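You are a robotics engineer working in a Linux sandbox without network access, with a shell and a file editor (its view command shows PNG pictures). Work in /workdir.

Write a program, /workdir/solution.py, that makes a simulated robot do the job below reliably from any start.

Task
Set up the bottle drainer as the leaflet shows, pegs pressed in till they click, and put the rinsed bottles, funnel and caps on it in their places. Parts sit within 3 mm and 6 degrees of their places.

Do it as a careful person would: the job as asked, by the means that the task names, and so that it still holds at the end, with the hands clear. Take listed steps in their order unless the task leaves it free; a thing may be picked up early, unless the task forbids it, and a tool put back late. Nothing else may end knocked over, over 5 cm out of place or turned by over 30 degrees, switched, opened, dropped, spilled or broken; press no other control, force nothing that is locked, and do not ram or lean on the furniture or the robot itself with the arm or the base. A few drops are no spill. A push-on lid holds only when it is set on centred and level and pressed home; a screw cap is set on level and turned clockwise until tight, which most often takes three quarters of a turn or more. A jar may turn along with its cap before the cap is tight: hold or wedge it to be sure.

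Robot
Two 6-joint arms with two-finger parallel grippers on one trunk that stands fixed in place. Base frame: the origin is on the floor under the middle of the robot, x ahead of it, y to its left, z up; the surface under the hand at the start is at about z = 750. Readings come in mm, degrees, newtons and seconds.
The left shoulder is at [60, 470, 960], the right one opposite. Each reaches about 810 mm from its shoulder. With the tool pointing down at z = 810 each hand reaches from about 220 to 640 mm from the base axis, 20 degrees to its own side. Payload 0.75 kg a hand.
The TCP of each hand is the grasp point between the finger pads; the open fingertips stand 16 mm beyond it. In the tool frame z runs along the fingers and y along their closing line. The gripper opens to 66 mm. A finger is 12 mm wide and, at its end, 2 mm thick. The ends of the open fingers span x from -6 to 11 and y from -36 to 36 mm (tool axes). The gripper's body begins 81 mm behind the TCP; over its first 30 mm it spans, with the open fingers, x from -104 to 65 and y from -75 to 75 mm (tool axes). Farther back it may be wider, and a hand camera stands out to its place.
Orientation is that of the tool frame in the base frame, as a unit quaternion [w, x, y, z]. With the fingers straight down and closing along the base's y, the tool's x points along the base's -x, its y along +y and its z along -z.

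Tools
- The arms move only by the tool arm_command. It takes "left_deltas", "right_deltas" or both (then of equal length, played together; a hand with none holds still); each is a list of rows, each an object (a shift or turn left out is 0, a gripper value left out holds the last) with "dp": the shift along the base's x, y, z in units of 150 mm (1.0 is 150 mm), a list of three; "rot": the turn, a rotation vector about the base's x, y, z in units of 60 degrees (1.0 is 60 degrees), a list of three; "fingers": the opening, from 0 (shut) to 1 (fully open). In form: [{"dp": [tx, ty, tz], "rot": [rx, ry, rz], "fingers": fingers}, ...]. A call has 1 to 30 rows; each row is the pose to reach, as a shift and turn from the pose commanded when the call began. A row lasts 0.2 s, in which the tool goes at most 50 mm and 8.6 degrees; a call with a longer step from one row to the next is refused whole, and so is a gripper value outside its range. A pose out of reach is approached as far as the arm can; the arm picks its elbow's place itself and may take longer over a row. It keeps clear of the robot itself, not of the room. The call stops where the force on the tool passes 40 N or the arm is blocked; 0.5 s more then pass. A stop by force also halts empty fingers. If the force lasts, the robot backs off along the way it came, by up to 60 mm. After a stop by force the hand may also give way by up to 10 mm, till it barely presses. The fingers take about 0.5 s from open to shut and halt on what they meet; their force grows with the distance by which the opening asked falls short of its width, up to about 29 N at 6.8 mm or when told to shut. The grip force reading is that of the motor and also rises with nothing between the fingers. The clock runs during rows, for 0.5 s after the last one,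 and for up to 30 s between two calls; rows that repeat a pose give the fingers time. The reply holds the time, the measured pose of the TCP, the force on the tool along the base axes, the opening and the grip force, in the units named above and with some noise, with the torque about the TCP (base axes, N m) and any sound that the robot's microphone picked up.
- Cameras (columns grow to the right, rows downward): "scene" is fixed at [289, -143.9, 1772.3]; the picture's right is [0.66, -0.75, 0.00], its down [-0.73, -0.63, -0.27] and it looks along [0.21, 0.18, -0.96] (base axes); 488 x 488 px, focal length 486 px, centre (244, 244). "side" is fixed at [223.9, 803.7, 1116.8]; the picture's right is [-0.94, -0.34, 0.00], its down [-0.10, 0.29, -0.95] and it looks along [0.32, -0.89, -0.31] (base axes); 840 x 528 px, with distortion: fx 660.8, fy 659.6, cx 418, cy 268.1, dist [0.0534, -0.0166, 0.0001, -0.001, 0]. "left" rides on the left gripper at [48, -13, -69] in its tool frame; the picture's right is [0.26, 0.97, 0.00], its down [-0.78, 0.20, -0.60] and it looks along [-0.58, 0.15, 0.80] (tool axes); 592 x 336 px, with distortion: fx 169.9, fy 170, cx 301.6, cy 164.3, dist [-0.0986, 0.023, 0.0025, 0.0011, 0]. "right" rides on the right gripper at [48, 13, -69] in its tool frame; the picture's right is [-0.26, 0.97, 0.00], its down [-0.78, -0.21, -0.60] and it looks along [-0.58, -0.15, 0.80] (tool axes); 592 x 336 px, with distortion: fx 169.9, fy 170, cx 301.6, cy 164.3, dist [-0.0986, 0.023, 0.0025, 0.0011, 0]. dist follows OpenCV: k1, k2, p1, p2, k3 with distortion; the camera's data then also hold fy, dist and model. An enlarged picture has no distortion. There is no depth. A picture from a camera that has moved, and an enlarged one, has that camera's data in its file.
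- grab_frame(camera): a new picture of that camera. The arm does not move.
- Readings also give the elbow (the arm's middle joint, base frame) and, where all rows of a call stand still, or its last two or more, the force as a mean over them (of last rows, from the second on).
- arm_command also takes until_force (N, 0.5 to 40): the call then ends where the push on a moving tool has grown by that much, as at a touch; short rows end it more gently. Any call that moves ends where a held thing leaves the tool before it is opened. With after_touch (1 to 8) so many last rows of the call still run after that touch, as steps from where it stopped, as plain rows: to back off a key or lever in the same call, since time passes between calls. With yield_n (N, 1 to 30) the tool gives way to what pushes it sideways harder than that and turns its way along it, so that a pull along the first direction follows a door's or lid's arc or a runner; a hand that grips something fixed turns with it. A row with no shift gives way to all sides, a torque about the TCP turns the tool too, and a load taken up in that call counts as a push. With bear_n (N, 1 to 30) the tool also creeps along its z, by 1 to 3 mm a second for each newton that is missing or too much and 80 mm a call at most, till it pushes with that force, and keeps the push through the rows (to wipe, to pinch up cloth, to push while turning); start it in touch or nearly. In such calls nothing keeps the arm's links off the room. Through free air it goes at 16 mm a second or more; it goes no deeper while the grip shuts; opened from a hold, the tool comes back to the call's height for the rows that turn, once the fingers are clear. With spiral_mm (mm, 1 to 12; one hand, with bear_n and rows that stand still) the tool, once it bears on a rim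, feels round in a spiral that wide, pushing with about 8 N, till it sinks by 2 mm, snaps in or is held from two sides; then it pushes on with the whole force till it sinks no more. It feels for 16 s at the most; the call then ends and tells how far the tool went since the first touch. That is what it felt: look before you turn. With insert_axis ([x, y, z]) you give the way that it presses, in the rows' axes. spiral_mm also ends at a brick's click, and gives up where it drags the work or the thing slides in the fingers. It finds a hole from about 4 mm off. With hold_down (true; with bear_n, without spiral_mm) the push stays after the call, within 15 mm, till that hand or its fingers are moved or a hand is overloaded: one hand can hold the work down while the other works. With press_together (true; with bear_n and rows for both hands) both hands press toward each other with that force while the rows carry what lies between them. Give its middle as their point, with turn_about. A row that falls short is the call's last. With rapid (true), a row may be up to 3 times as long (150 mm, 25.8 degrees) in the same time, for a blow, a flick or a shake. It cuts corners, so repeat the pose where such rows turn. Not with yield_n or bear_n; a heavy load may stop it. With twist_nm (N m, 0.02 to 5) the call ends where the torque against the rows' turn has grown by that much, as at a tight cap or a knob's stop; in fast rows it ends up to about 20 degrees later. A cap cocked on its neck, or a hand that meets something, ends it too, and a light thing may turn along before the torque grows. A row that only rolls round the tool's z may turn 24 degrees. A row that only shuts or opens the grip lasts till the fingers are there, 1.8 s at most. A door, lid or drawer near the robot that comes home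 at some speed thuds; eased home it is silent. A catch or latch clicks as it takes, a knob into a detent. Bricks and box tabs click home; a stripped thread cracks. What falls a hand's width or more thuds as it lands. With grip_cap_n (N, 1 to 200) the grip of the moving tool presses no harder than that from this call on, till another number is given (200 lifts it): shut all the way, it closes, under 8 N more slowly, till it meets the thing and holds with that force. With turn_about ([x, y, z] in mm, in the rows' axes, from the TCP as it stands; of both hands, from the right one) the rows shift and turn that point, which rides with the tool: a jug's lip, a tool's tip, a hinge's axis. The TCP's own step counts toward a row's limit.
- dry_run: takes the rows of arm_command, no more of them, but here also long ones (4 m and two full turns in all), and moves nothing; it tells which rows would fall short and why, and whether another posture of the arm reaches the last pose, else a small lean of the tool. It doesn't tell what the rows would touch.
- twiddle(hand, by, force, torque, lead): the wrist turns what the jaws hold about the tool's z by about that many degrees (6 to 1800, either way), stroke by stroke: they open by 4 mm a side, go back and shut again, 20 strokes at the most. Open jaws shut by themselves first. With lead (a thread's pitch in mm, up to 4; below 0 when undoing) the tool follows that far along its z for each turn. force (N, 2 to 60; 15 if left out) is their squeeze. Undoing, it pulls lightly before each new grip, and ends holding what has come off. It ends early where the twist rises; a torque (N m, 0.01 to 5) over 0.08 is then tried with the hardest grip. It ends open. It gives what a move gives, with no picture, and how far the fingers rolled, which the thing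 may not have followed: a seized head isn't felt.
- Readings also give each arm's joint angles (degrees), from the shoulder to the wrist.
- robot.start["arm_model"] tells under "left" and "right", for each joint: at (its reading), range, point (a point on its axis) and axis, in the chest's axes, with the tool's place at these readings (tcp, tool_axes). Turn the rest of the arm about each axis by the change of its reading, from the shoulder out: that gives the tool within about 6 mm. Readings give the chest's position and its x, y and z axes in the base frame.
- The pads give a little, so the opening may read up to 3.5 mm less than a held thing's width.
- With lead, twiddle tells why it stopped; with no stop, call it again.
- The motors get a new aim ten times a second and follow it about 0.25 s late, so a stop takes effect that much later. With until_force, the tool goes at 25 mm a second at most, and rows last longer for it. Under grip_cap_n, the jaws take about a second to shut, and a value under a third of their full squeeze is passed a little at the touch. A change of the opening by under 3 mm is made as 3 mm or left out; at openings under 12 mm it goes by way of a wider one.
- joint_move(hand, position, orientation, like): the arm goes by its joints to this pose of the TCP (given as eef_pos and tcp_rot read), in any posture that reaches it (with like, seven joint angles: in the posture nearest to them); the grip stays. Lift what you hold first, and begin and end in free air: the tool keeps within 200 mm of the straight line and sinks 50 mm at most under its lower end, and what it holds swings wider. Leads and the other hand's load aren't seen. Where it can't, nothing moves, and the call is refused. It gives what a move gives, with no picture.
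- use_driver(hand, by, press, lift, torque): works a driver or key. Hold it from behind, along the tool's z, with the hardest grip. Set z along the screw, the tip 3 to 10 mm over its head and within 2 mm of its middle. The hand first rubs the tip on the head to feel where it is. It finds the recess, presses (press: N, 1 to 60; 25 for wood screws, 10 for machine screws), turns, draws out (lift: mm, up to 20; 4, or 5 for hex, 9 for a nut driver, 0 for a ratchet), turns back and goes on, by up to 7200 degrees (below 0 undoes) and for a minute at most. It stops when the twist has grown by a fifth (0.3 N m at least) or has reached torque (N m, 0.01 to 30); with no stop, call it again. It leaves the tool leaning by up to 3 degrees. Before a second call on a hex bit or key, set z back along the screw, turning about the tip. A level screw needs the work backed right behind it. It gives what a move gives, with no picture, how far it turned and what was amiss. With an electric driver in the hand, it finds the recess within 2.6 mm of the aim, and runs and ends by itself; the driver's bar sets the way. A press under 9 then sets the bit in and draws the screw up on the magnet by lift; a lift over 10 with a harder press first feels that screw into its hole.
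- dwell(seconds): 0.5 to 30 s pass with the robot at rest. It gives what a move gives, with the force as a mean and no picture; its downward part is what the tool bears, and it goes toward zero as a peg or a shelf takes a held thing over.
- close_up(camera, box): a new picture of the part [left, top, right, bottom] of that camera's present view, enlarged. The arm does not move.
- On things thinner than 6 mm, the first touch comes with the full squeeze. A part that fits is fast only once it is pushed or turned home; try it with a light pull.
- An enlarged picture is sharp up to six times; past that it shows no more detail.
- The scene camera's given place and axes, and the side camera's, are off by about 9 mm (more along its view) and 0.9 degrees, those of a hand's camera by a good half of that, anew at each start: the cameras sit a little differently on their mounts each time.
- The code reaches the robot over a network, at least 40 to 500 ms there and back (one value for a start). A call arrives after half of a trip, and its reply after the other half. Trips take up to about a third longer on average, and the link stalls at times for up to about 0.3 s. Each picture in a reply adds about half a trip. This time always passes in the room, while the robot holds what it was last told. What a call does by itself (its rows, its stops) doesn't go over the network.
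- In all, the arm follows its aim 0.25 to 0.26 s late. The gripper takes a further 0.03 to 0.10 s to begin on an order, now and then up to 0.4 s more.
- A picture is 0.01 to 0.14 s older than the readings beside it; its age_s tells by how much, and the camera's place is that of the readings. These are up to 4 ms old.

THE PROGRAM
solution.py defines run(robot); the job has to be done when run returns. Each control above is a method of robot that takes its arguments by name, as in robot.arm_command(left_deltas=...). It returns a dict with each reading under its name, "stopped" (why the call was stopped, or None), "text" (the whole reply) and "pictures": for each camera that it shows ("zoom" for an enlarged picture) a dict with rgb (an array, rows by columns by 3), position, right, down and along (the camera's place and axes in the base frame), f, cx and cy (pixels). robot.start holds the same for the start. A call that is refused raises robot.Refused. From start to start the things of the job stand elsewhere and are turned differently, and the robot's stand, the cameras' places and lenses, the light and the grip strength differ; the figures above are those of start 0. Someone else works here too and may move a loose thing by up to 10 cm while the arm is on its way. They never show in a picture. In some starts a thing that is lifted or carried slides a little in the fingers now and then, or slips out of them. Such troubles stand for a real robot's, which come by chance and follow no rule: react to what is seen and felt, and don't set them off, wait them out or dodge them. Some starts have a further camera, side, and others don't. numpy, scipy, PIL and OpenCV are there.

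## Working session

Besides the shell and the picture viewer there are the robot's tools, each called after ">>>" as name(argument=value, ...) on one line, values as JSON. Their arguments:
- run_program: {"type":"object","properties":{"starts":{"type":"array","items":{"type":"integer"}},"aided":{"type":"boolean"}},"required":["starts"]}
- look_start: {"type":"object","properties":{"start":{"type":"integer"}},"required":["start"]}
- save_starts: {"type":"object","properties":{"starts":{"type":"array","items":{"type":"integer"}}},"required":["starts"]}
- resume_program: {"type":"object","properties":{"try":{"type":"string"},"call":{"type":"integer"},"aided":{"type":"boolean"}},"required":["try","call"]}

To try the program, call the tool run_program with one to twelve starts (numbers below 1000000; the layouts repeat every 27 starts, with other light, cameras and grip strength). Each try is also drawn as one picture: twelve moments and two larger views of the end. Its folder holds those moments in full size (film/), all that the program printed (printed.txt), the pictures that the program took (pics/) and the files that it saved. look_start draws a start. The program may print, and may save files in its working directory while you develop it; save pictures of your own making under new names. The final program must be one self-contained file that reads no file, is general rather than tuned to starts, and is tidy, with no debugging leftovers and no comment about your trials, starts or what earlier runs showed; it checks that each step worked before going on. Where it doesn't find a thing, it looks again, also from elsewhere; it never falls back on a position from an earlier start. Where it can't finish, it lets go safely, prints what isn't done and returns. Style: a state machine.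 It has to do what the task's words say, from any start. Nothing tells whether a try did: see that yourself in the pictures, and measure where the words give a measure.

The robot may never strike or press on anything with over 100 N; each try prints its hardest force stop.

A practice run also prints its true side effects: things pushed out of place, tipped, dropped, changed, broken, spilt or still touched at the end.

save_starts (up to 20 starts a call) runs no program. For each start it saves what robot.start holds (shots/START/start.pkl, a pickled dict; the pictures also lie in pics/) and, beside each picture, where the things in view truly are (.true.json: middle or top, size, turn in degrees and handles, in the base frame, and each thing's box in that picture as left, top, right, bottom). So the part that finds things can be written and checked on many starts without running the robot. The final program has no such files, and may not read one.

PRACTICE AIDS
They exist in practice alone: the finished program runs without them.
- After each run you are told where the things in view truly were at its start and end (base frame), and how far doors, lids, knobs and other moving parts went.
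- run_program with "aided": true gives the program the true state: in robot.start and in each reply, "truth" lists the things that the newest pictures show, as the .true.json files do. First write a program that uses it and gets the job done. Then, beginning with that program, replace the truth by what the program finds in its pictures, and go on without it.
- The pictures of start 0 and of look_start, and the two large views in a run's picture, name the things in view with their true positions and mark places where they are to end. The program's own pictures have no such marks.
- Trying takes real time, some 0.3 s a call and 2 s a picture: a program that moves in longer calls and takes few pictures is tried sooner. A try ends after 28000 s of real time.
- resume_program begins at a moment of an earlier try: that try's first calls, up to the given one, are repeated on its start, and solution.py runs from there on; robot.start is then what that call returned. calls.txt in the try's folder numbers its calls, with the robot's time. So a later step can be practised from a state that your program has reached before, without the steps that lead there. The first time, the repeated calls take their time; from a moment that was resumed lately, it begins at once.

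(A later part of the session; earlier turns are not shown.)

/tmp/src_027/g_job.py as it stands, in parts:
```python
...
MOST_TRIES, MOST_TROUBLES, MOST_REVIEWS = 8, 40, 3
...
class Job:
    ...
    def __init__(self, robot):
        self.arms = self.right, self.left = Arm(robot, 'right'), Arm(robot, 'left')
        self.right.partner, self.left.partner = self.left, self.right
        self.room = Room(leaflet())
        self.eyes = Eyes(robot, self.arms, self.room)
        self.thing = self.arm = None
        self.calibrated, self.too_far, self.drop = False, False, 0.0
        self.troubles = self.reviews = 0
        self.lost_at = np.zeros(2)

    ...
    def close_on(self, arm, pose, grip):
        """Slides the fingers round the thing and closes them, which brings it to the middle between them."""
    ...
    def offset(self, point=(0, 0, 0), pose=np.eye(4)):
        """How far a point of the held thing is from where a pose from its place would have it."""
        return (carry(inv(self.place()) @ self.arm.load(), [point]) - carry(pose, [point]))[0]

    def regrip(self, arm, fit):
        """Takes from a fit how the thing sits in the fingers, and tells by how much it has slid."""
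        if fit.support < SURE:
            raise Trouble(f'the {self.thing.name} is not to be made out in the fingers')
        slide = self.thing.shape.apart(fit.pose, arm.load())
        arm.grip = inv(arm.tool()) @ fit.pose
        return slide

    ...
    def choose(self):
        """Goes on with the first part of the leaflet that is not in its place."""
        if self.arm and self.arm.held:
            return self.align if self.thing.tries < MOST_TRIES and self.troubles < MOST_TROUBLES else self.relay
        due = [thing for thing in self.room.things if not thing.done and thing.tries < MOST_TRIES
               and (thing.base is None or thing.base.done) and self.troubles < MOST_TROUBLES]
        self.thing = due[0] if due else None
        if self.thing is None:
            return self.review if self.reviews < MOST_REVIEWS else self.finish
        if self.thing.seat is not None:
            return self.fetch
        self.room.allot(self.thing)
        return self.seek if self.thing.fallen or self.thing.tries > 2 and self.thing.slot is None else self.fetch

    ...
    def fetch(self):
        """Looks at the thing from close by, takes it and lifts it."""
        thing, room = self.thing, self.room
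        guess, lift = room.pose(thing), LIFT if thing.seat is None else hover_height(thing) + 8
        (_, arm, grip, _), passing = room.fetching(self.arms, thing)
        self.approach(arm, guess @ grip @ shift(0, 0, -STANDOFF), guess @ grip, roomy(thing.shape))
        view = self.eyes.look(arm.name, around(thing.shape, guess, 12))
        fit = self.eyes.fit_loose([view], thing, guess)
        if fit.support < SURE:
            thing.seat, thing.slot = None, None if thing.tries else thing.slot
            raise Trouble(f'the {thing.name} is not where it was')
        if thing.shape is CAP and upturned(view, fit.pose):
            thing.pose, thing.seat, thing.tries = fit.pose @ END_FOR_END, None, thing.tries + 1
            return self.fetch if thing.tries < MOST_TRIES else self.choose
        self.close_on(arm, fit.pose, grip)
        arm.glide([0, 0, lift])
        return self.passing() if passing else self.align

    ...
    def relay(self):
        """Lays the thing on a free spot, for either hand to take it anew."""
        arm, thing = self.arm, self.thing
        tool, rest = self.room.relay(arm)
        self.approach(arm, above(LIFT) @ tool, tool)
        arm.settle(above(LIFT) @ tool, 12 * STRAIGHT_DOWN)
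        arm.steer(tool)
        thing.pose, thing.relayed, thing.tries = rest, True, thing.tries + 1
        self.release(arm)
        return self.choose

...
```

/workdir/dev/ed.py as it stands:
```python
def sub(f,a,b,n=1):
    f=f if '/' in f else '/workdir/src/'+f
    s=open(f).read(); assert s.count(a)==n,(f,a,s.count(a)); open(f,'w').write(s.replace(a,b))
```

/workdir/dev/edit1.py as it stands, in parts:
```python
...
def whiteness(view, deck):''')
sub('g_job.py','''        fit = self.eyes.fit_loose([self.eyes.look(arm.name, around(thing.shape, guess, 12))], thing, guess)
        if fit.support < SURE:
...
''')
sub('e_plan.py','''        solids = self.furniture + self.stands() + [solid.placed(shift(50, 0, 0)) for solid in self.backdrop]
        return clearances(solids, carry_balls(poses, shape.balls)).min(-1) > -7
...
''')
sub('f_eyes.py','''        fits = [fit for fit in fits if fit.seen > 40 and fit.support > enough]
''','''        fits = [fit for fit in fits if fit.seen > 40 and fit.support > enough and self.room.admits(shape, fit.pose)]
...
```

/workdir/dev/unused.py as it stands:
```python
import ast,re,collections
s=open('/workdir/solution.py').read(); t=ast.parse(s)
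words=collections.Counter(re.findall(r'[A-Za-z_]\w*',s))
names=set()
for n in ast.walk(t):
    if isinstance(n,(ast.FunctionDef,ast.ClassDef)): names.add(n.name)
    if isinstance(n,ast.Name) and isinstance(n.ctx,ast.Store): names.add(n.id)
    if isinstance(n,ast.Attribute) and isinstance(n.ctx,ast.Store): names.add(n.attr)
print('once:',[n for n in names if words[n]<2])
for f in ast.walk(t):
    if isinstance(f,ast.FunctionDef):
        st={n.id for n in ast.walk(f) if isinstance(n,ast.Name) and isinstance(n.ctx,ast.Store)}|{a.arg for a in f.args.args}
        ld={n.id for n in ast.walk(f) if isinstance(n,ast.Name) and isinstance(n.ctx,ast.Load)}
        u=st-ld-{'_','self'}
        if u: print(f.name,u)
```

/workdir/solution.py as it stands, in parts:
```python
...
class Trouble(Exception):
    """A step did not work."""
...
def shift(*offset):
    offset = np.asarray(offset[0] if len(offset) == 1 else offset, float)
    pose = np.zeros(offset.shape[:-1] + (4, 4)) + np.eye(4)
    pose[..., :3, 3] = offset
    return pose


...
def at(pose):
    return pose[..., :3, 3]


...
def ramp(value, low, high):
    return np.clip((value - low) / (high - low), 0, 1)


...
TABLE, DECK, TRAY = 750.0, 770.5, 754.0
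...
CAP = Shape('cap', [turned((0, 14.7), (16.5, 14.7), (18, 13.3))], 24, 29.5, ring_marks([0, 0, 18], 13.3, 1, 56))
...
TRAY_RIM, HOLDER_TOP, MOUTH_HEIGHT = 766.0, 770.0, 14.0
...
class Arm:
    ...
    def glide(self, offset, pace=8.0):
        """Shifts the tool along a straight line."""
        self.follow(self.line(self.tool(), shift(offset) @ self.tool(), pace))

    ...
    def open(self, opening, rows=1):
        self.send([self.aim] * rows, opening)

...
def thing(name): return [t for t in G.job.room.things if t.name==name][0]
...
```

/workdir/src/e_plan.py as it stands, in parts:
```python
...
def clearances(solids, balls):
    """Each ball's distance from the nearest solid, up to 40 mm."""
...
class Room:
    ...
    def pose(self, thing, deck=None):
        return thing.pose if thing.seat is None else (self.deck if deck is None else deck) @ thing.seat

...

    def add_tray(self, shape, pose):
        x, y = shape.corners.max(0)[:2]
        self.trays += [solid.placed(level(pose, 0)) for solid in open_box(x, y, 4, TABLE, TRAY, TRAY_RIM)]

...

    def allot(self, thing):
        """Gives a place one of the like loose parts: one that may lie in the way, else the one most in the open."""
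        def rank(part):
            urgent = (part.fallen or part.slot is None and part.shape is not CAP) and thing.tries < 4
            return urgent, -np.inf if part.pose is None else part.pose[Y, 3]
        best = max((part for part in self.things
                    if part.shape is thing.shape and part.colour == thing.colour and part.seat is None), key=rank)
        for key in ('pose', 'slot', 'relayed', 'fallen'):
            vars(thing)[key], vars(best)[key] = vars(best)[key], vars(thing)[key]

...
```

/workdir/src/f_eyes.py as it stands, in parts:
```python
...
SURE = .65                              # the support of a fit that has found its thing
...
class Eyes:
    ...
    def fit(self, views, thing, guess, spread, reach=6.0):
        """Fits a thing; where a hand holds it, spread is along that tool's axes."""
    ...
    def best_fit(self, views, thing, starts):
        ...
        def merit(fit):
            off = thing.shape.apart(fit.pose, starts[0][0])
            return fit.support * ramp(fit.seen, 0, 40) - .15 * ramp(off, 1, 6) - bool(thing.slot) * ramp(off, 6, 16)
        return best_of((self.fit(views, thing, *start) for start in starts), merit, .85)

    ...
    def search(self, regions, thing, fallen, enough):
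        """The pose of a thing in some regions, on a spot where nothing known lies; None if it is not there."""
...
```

View /workdir/v/m.png

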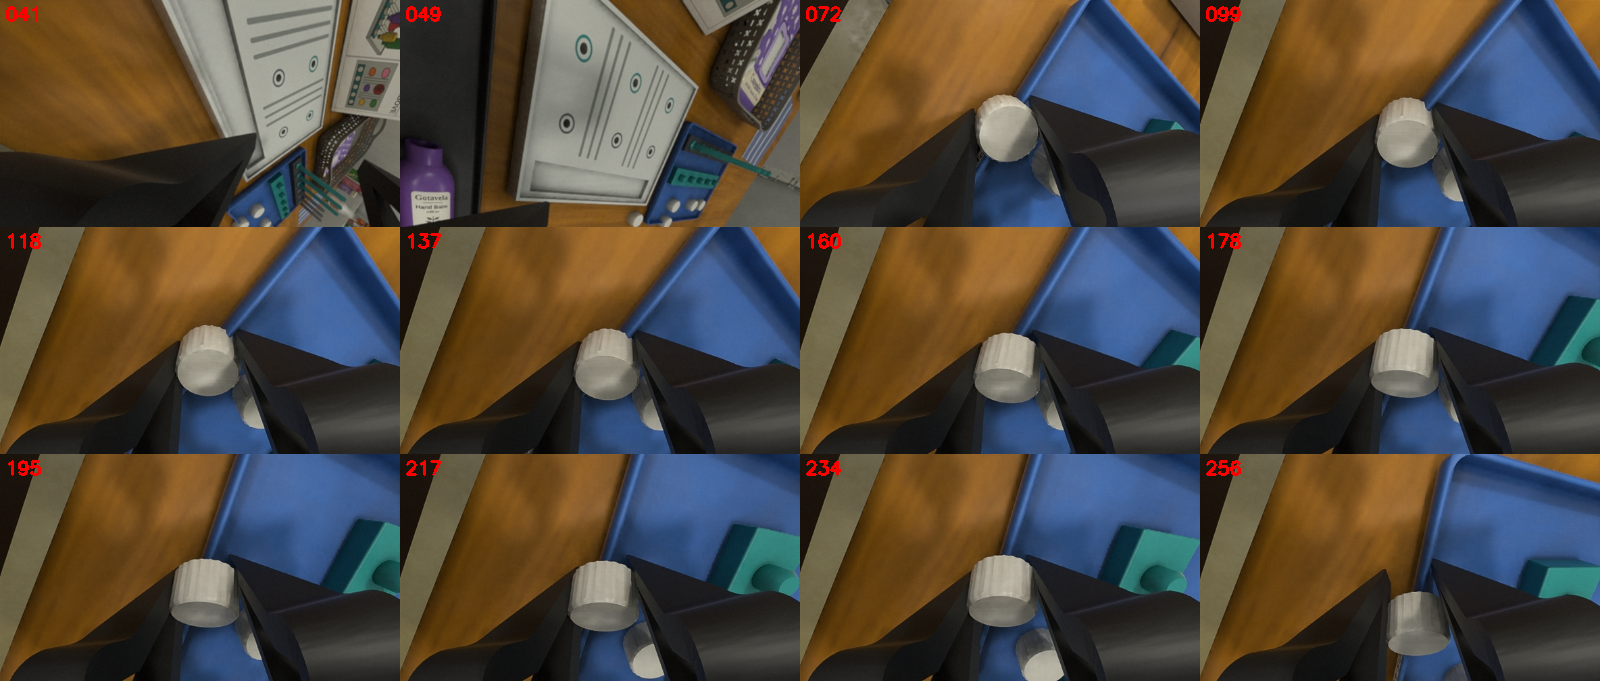

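```bash
cd /workdir; for d in runs/031_start*; do echo $d $(grep SUMMARY $d/printed.txt | cut -c19-330); done; for d in runs/032_start*; do echo $d $(grep SUMMARY $d/printed.txt | cut -c19-330); done; grep -E "push|gripped" runs/031_start2232/trace.txt | cut -c1-160; cat src/a_geometry.py | sed -n 1,104p
```

```text
runs/031_start2016 (90, 200, 'plane', 4) gap -0.1 grip [-5 -3 1] t0 o28.5 rail z768 t0 | rock1 [-9 0 7] t2 o28.9 rail z771 t2 | rock2 [-5 -1 15] t4 o28.9 rail z775 t4 | level [-11 -2 16] t4 o28.9 rail z775 t4 | lift [-9 -6 30] t6 o28.9 rail z784 t6 | [([357.0, -458.0, 784.0], 6)]
runs/031_start2043 (90, 14, 'plane', 4) gap -1.5 grip [-6 -3 1] t0 o28.9 rail z768 t0 | rock1 [-9 -2 7] t2 o28.9 rail z771 t2 | rock2 [-6 -2 14] t4 o29.3 rail z775 t4 | level [-10 -1 16] t4 o29.3 rail z775 t4 | lift [-9 -4 30] t8 o29.6 rail z781 t8 | [([359.0, -453.0, 782.0], 8)]
runs/031_start2070 (90, 200, 'in', 4) gap -0.1 grip [-4 -4 1] t0 o28.4 rail z768 t0 | rock1 [ 0 -2 4] t1 o32.8 rail z770 t1 | level [ 0 -3 1] t0 o27.6 rail z768 t0 | lift [-7 -4 18] t5 o27.6 rail z776 t5 | [([361.0, -450.0, 776.0], 5)]
runs/031_start2097 (60, 200, 'plane', 4) gap -0.4 grip [-6 -4 1] t0 o27.5 rail z768 t0 | rock1 [-10 2 6] t5 o29.0 rail z776 t4 | rock2 [-5 0 16] t4 o26.5 rail z775 t4 | level [-11 0 17] t5 o26.6 rail z778 t4 | lift [-10 -5 30] t5 o26.6 rail z790 t4 | [([352.0, -465.0, 790.0], 4)]
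runs/031_start2124 (0, 200, 'plane', 4) gap -1.0 grip [-6 -3 1] t0 o28.6 rail z768 t0 | the right arm did not get there: stopped in row 7 (right hand): the held thing left the to
runs/031_start2151 (60, 200, 'in', 4) gap 0.1 grip [-6 -4 1] t0 o27.7 rail z768 t0 | rock1 [ 0 -3 1] t0 o29.2 rail z768 t0 | level [-1 -3 1] t0 o27.7 rail z768 t0 | lift [-7 -4 21] t5 o28.1 rail z778 t6 | [([361.0, -451.0, 778.0], 6)]
runs/031_start2178 (90, 200, 'plane', 10) gap -1.6 grip [-5 -3 1] t0 o28.6 rail z768 t0 | rock1 [-7 -2 6] t1 o28.6 rail z771 t1 | rock2 [-3 -2 14] t3 o28.8 rail z774 t3 | level [-12 -4 15] t4 o28.6 rail z775 t4 | lift [-9 -5 30] t6 o28.8 rail z785 t6 | [([355.0, -461.0, 785.0], 6)]
runs/031_start2205 (90, 14, 'plane', 10) gap 0.4 grip [-4 -4 1] t0 o28.8 rail z768 t0 | rock1 [-8 -4 6] t1 o28.8 rail z771 t1 | rock2 [-3 -1 13] t3 o29.2 rail z774 t3 | level [-11 -3 14] t3 o29.2 rail z774 t4 | lift [-7 -4 29] t8 o29.8 rail z781 t8 | [([358.0, -455.0, 781.0], 8)]
runs/031_start2232 (90, 200, 'in', 10) gap -1.7 grip [-6 -4 1] t0 o28.5 rail z768 t0 | rock1 [-4 -4 1] t0 o32.3 rail z768 t0 | level [-2 -3 1] t0 o27.8 rail z768 t0 | lift [-8 -4 19] t5 o27.5 rail z777 t5 | [([361.0, -449.0, 777.0], 5)]
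runs/031_start2259 (60, 200, 'plane', 10) gap -0.4 grip [-6 -4 1] t0 o27.5 rail z768 t0 | rock1 [-12 1 5] t4 o29.4 rail z774 t3 | rock2 [-4 -1 14] t4 o26.5 rail z775 t4 | level [-13 -2 15] t4 o26.7 rail z775 t4 | lift [-10 -4 30] t4 o26.7 rail z788 t4 | [([353.0, -463.0, 788.0], 4)]
runs/031_start2286 (0, 200, 'plane', 10) gap -0.4 grip [-6 -3 1] t0 o28.6 rail z768 t0 | the right arm did not get there: stopped in row 7 (right hand): the held thing left the to
runs/031_start2313 (60, 200, 'in', 10) gap 0.6 grip [-8 -3 1] t0 o27.4 rail z768 t0 | rock1 [ 0 -1 1] t0 o29.4 rail z768 t0 | level [-3 -2 1] t0 o27.6 rail z768 t0 | lift [-9 -6 23] t6 o27.7 rail z779 t6 | [([359.0, -455.0, 779.0], 6)]
runs/032_start2016 (38, 200, 'plane', 12) gap -0.1 grip [-5 -4 1] t0 o28.5 rail z768 t0 | r0 [-6 -5 1] t0 o29.6 rail z768 t0 | r1 [-3 -6 1] t1 o31.6 rail z768 t0 | the right arm did not get there: stopped in row 4 (right hand): the force on the tool pass
runs/032_start2043 (38, 200, 'plane', 20) gap -1.7 grip [-6 -3 1] t0 o28.1 rail z768 t0 | r0 [-6 -3 1] t0 o29.6 rail z768 t0 | the right arm did not get there: stopped in row 4 (right hand): the force on the tool pass
runs/032_start2070 (45, 200, 'plane', 16) gap -0.1 grip [-6 -4 1] t0 o28.4 rail z768 t0 | r0 [-6 -4 1] t0 o29.6 rail z768 t0 | r1 [-4 -5 1] t1 o31.2 rail z768 t0 | the right arm did not get there: stopped in row 2 (right hand): the force on the tool pass
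runs/032_start2097 (38, 200, 'creep', 14) gap -0.4 grip [-6 -3 1] t0 o28.3 rail z768 t0 | r [-6 -5 1] t0 o30.2 rail z768 t0 | wait [-6 -5 1] t1 o30.2 rail z768 t0 | wait [-6 -5 1] t2 o30.2 rail z768 t0 | wait [-6 -5 1] t3 o30.2 rail z768 t0 | level [-6 -5 1] t2 o28.3 rail z768 t0 | lift [-8 -5 15] t4 o28.4 rail z775 t4 | [
runs/032_start2124 (45, 200, 'wiggle', 16) gap -1.0 grip [-6 -4 1] t0 o28.6 rail z768 t0 | the right arm did not get there: stopped in row 5 (right hand): the force on the tool pass
runs/032_start2151 (38, 200, 'wiggle', 16) gap 0.1 grip [-6 -3 1] t0 o28.5 rail z768 t0 | the right arm did not get there: stopped in row 4 (right hand): the force on the tool pass
[43 99]     gripped right 28.8 N 12.9
[46 104]     push 10 offset [ -71.64 -165.19  -16.63] F [-8.7, -1.2, 14.0]
[48 107]     push 10 offset [ -68.28 -164.33  -11.8 ] F [3.3, -1.9, 14.6]
"""Sets up the bottle drainer and loads it with the bottles, the funnel and the caps.

Lengths are in mm and angles in degrees. Poses are 4x4 matrices, or stacks of them.
"""
import copy
from collections import namedtuple

import cv2
import numpy as np
from scipy.optimize import least_squares
from scipy.spatial.distance import cdist
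from scipy.spatial.transform import Rotation

X, Y, Z = 0, 1, 2


class Trouble(Exception):
    """A step did not work."""


# ---------------------------------------------------------------- geometry

def shift(*offset):
    offset = np.asarray(offset[0] if len(offset) == 1 else offset, float)
    pose = np.zeros(offset.shape[:-1] + (4, 4)) + np.eye(4)
    pose[..., :3, 3] = offset
    return pose


def spin(axis, degrees):
    angle, i, j = np.radians(degrees), (axis + 1) % 3, (axis + 2) % 3
    pose = np.zeros(np.shape(angle) + (4, 4)) + np.eye(4)
    pose[..., i, i] = pose[..., j, j] = np.cos(angle)
    pose[..., j, i], pose[..., i, j] = np.sin(angle), -np.sin(angle)
    return pose


def twist(vector):
    """The pose for a shift and a rotation vector."""
    vector = np.array(vector, float)
    pose = shift(vector[..., :3])
    turns = Rotation.from_rotvec(vector[..., 3:].reshape(-1, 3), degrees=True)
    pose[..., :3, :3] = turns.as_matrix().reshape(pose.shape[:-2] + (3, 3))
    return pose


def untwist(pose):
    turns = Rotation.from_matrix(pose[..., :3, :3].reshape(-1, 3, 3)).as_rotvec(degrees=True)
    return np.concatenate([at(pose), turns.reshape(at(pose).shape)], -1)


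def inv(pose):
    return np.linalg.inv(pose)


def at(pose):
    return pose[..., :3, 3]


def carry(pose, points):
    return np.asarray(points, float) @ np.swapaxes(pose[..., :3, :3], -1, -2) + at(pose)[..., None, :]


def norm(vectors):
    return np.linalg.norm(vectors, axis=-1)


def change(first, second):
    """Shift and turn from one pose to another, along the world's axes."""
    step = untwist(second @ inv(first))
    step[..., :3] = at(second) - at(first)
    return step


def moved(pose, step):
    step = np.asarray(step, float)
    return shift(at(pose)) @ twist(step) @ shift(-at(pose)) @ pose


def between(first, second, count):
    return moved(first, np.linspace(0, 1, count + 1)[1:, None] * change(first, second))


def yaw(pose):
    return np.degrees(np.arctan2(pose[1, 0], pose[0, 0]))


def level(pose, height):
    return shift(pose[0, 3], pose[1, 3], height) @ spin(Z, yaw(pose))


def aimed(heading, tilt, roll=0.0):
    """A tool attitude: fingers tilted from straight down toward a heading."""
    return spin(Z, heading) @ spin(Y, 180.0 - np.asarray(tilt)) @ spin(Z, roll)


def ramp(value, low, high):
    return np.clip((value - low) / (high - low), 0, 1)


def grid(*axes):
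    return np.stack(np.meshgrid(*axes, indexing='ij'), -1).reshape(-1, len(axes)).astype(float)
```

```bash
cd /workdir/dev; export OMP_NUM_THREADS=1 OPENBLAS_NUM_THREADS=1; python - <<'E'
from ed import sub
sub('f_eyes.py','''            return fit.support * ramp(fit.seen, 0, 40) - .15 * ramp(off, 1, 6) - bool(thing.slot) * ramp(off, 6, 16)
''','''            astray = .15 * ramp(off, 1, 6) + (thing.slot is not None) * ramp(off, 6, 16)
            return fit.support * ramp(fit.seen, 0, 40) - astray
''')
sub('e_plan.py','''    def allot(self, thing):
''','''    def wedged(self, shape, pose):
        """Whether a cap is jammed down over a tray's rim, so that the tray would come along with it."""
        if shape is not CAP or pose is None or pose[Z, Z] < .98 or pose[Z, 3] > TRAY + 4:
            return False
        return clearances(self.trays, np.array([[*at(pose)[:2], TRAY_RIM - 2, 0]]))[0] < 5

    def allot(self, thing):
''')
sub('e_plan.py','''            return urgent, -np.inf if part.pose is None else part.pose[Y, 3]
''','''            return not self.wedged(part.shape, part.pose), urgent, -np.inf if part.pose is None else part.pose[Y, 3]
''')
sub('g_job.py','''        self.close_on(arm, fit.pose, grip)
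        arm.glide([0, 0, lift])
''','''        if room.wedged(thing.shape, fit.pose):
            thing.tries = MOST_TRIES
            raise Trouble(f'the {thing.name} is jammed on the rim of its tray')
        self.close_on(arm, fit.pose, grip)
        arm.glide([0, 0, lift])
''')
sub('g_job.py','''        self.troubles = self.reviews = 0
''','''        self.troubles = self.reviews = self.blind_looks = 0
''')
sub('g_job.py','''        if fit.support < SURE:
            raise Trouble(f'the {self.thing.name} is not to be made out in the fingers')
''','''        self.blind_looks = self.blind_looks + 1 if fit.support < SURE else 0
        if self.blind_looks:
            raise Trouble(f'the {self.thing.name} is not to be made out in the fingers')
''')
sub('g_job.py','''            return self.align if self.thing.tries < MOST_TRIES and self.troubles < MOST_TROUBLES else self.relay
''','''            spent = self.thing.tries >= MOST_TRIES or self.troubles >= MOST_TROUBLES
            return self.relay if spent or self.blind_looks > 2 else self.align
''')
sub('g_job.py','''        thing.pose, thing.relayed, thing.tries = rest, True, thing.tries + 1
''','''        thing.pose, thing.relayed, thing.tries = rest, True, thing.tries + 1
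        thing.fallen, self.blind_looks = self.blind_looks > 0, 0
''')
E
python build.py; awk 'length>120' ../solution.py; python unused.py
python - <<'E'
import pickle,glob,re,numpy as np
out={'LONG_PEG':[], 'SHORT_PEG':[]}
for f in sorted(glob.glob('../runs/02[3-8]_start*/trace.txt')):
    st=None; row=[]
    for l in open(f):
        if '==' in l: st=l.split('==')[1].split()[0]; first=True; continue
        m=re.search(r'fit#\d+ (\w+_PEG) \w+ \[.*?\] sup ([\d.]+)/(\d+) \[(.*)\]',l)
        if m and st=='fetch' and first:
            first=False; v=np.array(m.group(4).split(),float); row.append('%s%.0f,%.0f(%.1f)'%(m.group(1)[0],v[0],v[1],float(m.group(2))))
    if row: print(f.split('/')[2],' '.join(row))
E
```

```text
2082 lines
once: ['run']
024_start101 L1,-1(0.9) L1,-1(1.0) L1,-1(0.9) S-1,-2(0.8) S-1,-2(0.9) S-0,-3(0.9)
024_start103 L1,1(1.0) L1,0(0.9) L1,0(1.0) S1,0(0.8) S-1,-1(0.8) S-0,-1(0.9)
024_start104 L3,0(1.0) L1,-1(0.9) L1,-2(0.9) S0,-1(0.8) S-0,-1(0.8) S-0,-1(0.8)
024_start63 L-0,0(1.0) L-0,0(1.0) L-1,-0(0.9) S-1,-0(0.8) S-1,-1(0.9) S-2,-1(0.9)
024_start71 L0,-1(1.0) L0,-1(1.0) L0,-2(1.0) S0,-2(0.9) S-0,-2(0.9) S1,-2(1.0)
024_start81 L0,1(1.0) L1,1(0.9) L1,1(1.0) S1,1(0.9) S2,1(0.9) S1,2(0.9)
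024_start82 L0,1(0.9) L1,0(0.9) L1,0(0.9) S0,-0(0.9) S0,-1(0.8) S1,-1(0.9)
024_start83 L0,-0(0.9) L0,1(1.0) L-0,0(1.0) S0,0(0.9) S1,1(1.0) S1,1(0.9)
024_start84 L1,-1(0.9) L1,-1(1.0) L1,-0(1.0) S-0,-1(0.9) S-1,-1(0.8) S-1,-1(0.9)
024_start86 L1,-1(0.9) L-0,0(0.9) L-0,0(0.9) S-0,-0(0.8) S-1,-0(0.9) S-1,-1(0.8)
024_start88 L1,0(0.9) L1,0(0.9) L1,0(0.9) S1,0(0.9) S1,-0(0.8) S0,1(0.8)
024_start92 L1,1(1.0) L2,1(1.0) L2,0(1.0) S1,0(0.8) S2,0(0.9) S2,1(0.9)
026_start100 L0,-0(1.0) L1,-1(1.0) L2,-0(0.9) S1,0(0.9) S-3,-0(0.8) S-2,-1(0.9) S1,-1(0.4)
026_start101 L1,-1(1.0) L2,-1(1.0) S0,-0(1.0) S-0,-0(0.9) S1,-2(0.9)
026_start103 L1,1(0.9) L2,1(0.9) L2,1(1.0) L-1,-3(1.0) L2,0(0.9) S1,1(0.8) S1,1(0.8) S1,-1(0.9)
026_start104 L3,0(0.9) L2,0(1.0) L-1,-3(0.9) S-2,-1(0.8) S-2,-1(0.8) S-1,-2(0.8)
026_start63 L-1,0(1.0) L-1,-0(0.9) S-1,0(1.0) S-1,1(1.0) S-4,-1(0.7) S-1,0(0.9) S1,1(0.3) S-0,2(0.4) S-1,0(0.9) S-3,0(0.5) S-0,-1(0.4) S-4,-1(0.3)
026_start71 L0,-1(1.0) L1,-1(0.9) L1,-1(0.9) S2,-0(0.9) S2,0(0.8) S1,-1(1.0)
026_start81 L0,1(1.0) L1,2(1.0) L1,1(1.0) L0,-0(1.0) S-1,1(0.9) S-2,1(1.0)
026_start83 L0,0(1.0) L-0,1(0.9) S-1,1(0.9) S0,1(1.0) S2,1(0.9)
026_start86 L0,-1(0.9) L0,0(0.9) S-1,1(0.9) S0,1(0.9) S-0,2(0.8)
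026_start88 L1,-0(0.9) L1,0(1.0) L1,-0(0.9) S0,-0(0.9) S1,-0(0.8) S-1,-0(0.9)
026_start92 L1,1(1.0) L2,0(1.0) L2,1(0.9) S1,1(0.9) S1,0(0.9) S3,1(0.9)
026_start96 L-1,-2(1.0) L-1,-2(1.0) L0,-2(1.0) S1,-1(0.9) S1,-1(1.0) S2,-2(0.9)
028_start120 L-1,0(1.0) L-3,-2(1.0) L-3,-3(0.9) S1,-0(0.2) S-0,-2(0.9) S1,0(0.2)
028_start121 L1,0(1.0) L2,1(0.9) L2,1(0.9) S1,2(0.8) S0,-1(0.8) S-0,-1(0.9)
028_start122 L-0,0(1.0) L-0,-1(0.9) L-1,-1(0.9) S-0,-0(0.8) S-1,-0(0.8) S-1,-1(0.9)
028_start123 L-0,1(1.0) L0,0(0.9) L0,0(1.0) S1,0(0.8) S-1,-0(0.3) S3,-1(0.8)
028_start124 L0,1(1.0) L1,0(0.9) L1,1(0.9) S1,1(0.8) S1,0(0.8) S1,-0(0.9)
028_start125 L1,1(1.0) L1,0(0.9) L1,-0(1.0) S1,-0(0.9) S-0,-1(0.8) S-0,0(0.9)
028_start126 L1,-1(1.0) L1,-2(0.9) L1,-2(0.9) S-0,-0(0.8) S0,-1(0.7) S0,-1(0.8)
028_start127 L1,0(1.0) L1,0(0.9) L1,0(0.9) S1,1(0.9) S2,0(0.9) S1,1(0.9)
028_start128 L1,-1(1.0) L1,-1(0.9) L2,-1(0.9) S-0,-1(0.9) S-0,-2(0.8) S-0,-2(0.9)
028_start129 L-1,0(1.0) L-1,-0(0.9) L-1,-0(1.0) S-1,-0(0.9) S-1,0(0.9) S-2,-0(0.9)
028_start130 L1,1(1.0) L1,0(1.0) L1,-1(0.9) S1,-1(0.8) S0,-1(0.9) S1,-1(0.9)
028_start131 L3,0(1.0) L3,0(0.9) L2,-0(1.0) S1,-0(0.9) S1,-1(0.9) S1,-1(0.9)
```

```bash
cd /workdir/dev; export OMP_NUM_THREADS=1 OPENBLAS_NUM_THREADS=1; python - <<'E'
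from ed import sub
sub('e_plan.py','''    def add_tray(self, shape, pose):
''','''    def move_holder(self, offset):
        """Shifts the pegs in the holder by as much as one of them was found to be off."""
        for thing in self.things:
            if thing.slot is not None:
                thing.pose = shift(*offset[:2], 0) @ thing.pose

    def add_tray(self, shape, pose):
''')
sub('g_job.py','''        if room.wedged(thing.shape, fit.pose):
''','''        if thing.slot is not None:
            room.move_holder(at(fit.pose) - at(guess))
        if room.wedged(thing.shape, fit.pose):
''')
E
python build.py; awk 'length>120' ../solution.py; python unused.py; python build.py hooks.py all.py; sed -i 's/most=30/most=14/' hooks.py; python build.py hooks.py all.py; (time python sim.py 1005) 2>&1 | tail -5 | cut -c1-300 & (time python sim.py 126) 2>&1 | tail -5 | cut -c1-300; wait; ls ../shots | tr '\n' ' '
```

```text
2090 lines
once: ['run']
2224 lines
2224 lines
FileNotFoundError: [Errno 2] No such file or directory: '/workdir/shots/126/start.pkl'

real	0m1.128s
user	0m0.677s
sys	0m0.075s
SIM end: time 1127 calls 680 cpu 148; unplaced []

real	2m28.972s
user	2m23.457s
sys	0m5.056s
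0 1 10 100 1000 1001 1002 1003 1004 1005 1006 1007 1008 1009 101 1010 1011 1012 1013 1014 1015 1016 1017 1018 1019 102 103 11 12 13 14 15 16 17 18 19 2 20 2016 2043 2070 2097 21 2124 2151 2178 22 2205 2232 2259 2286 23 2313 24 25 26 27 28 29 3 30 4 5 54321 54322 54323 6 7 777777 777778 777779 8 9 999998 999999 
```

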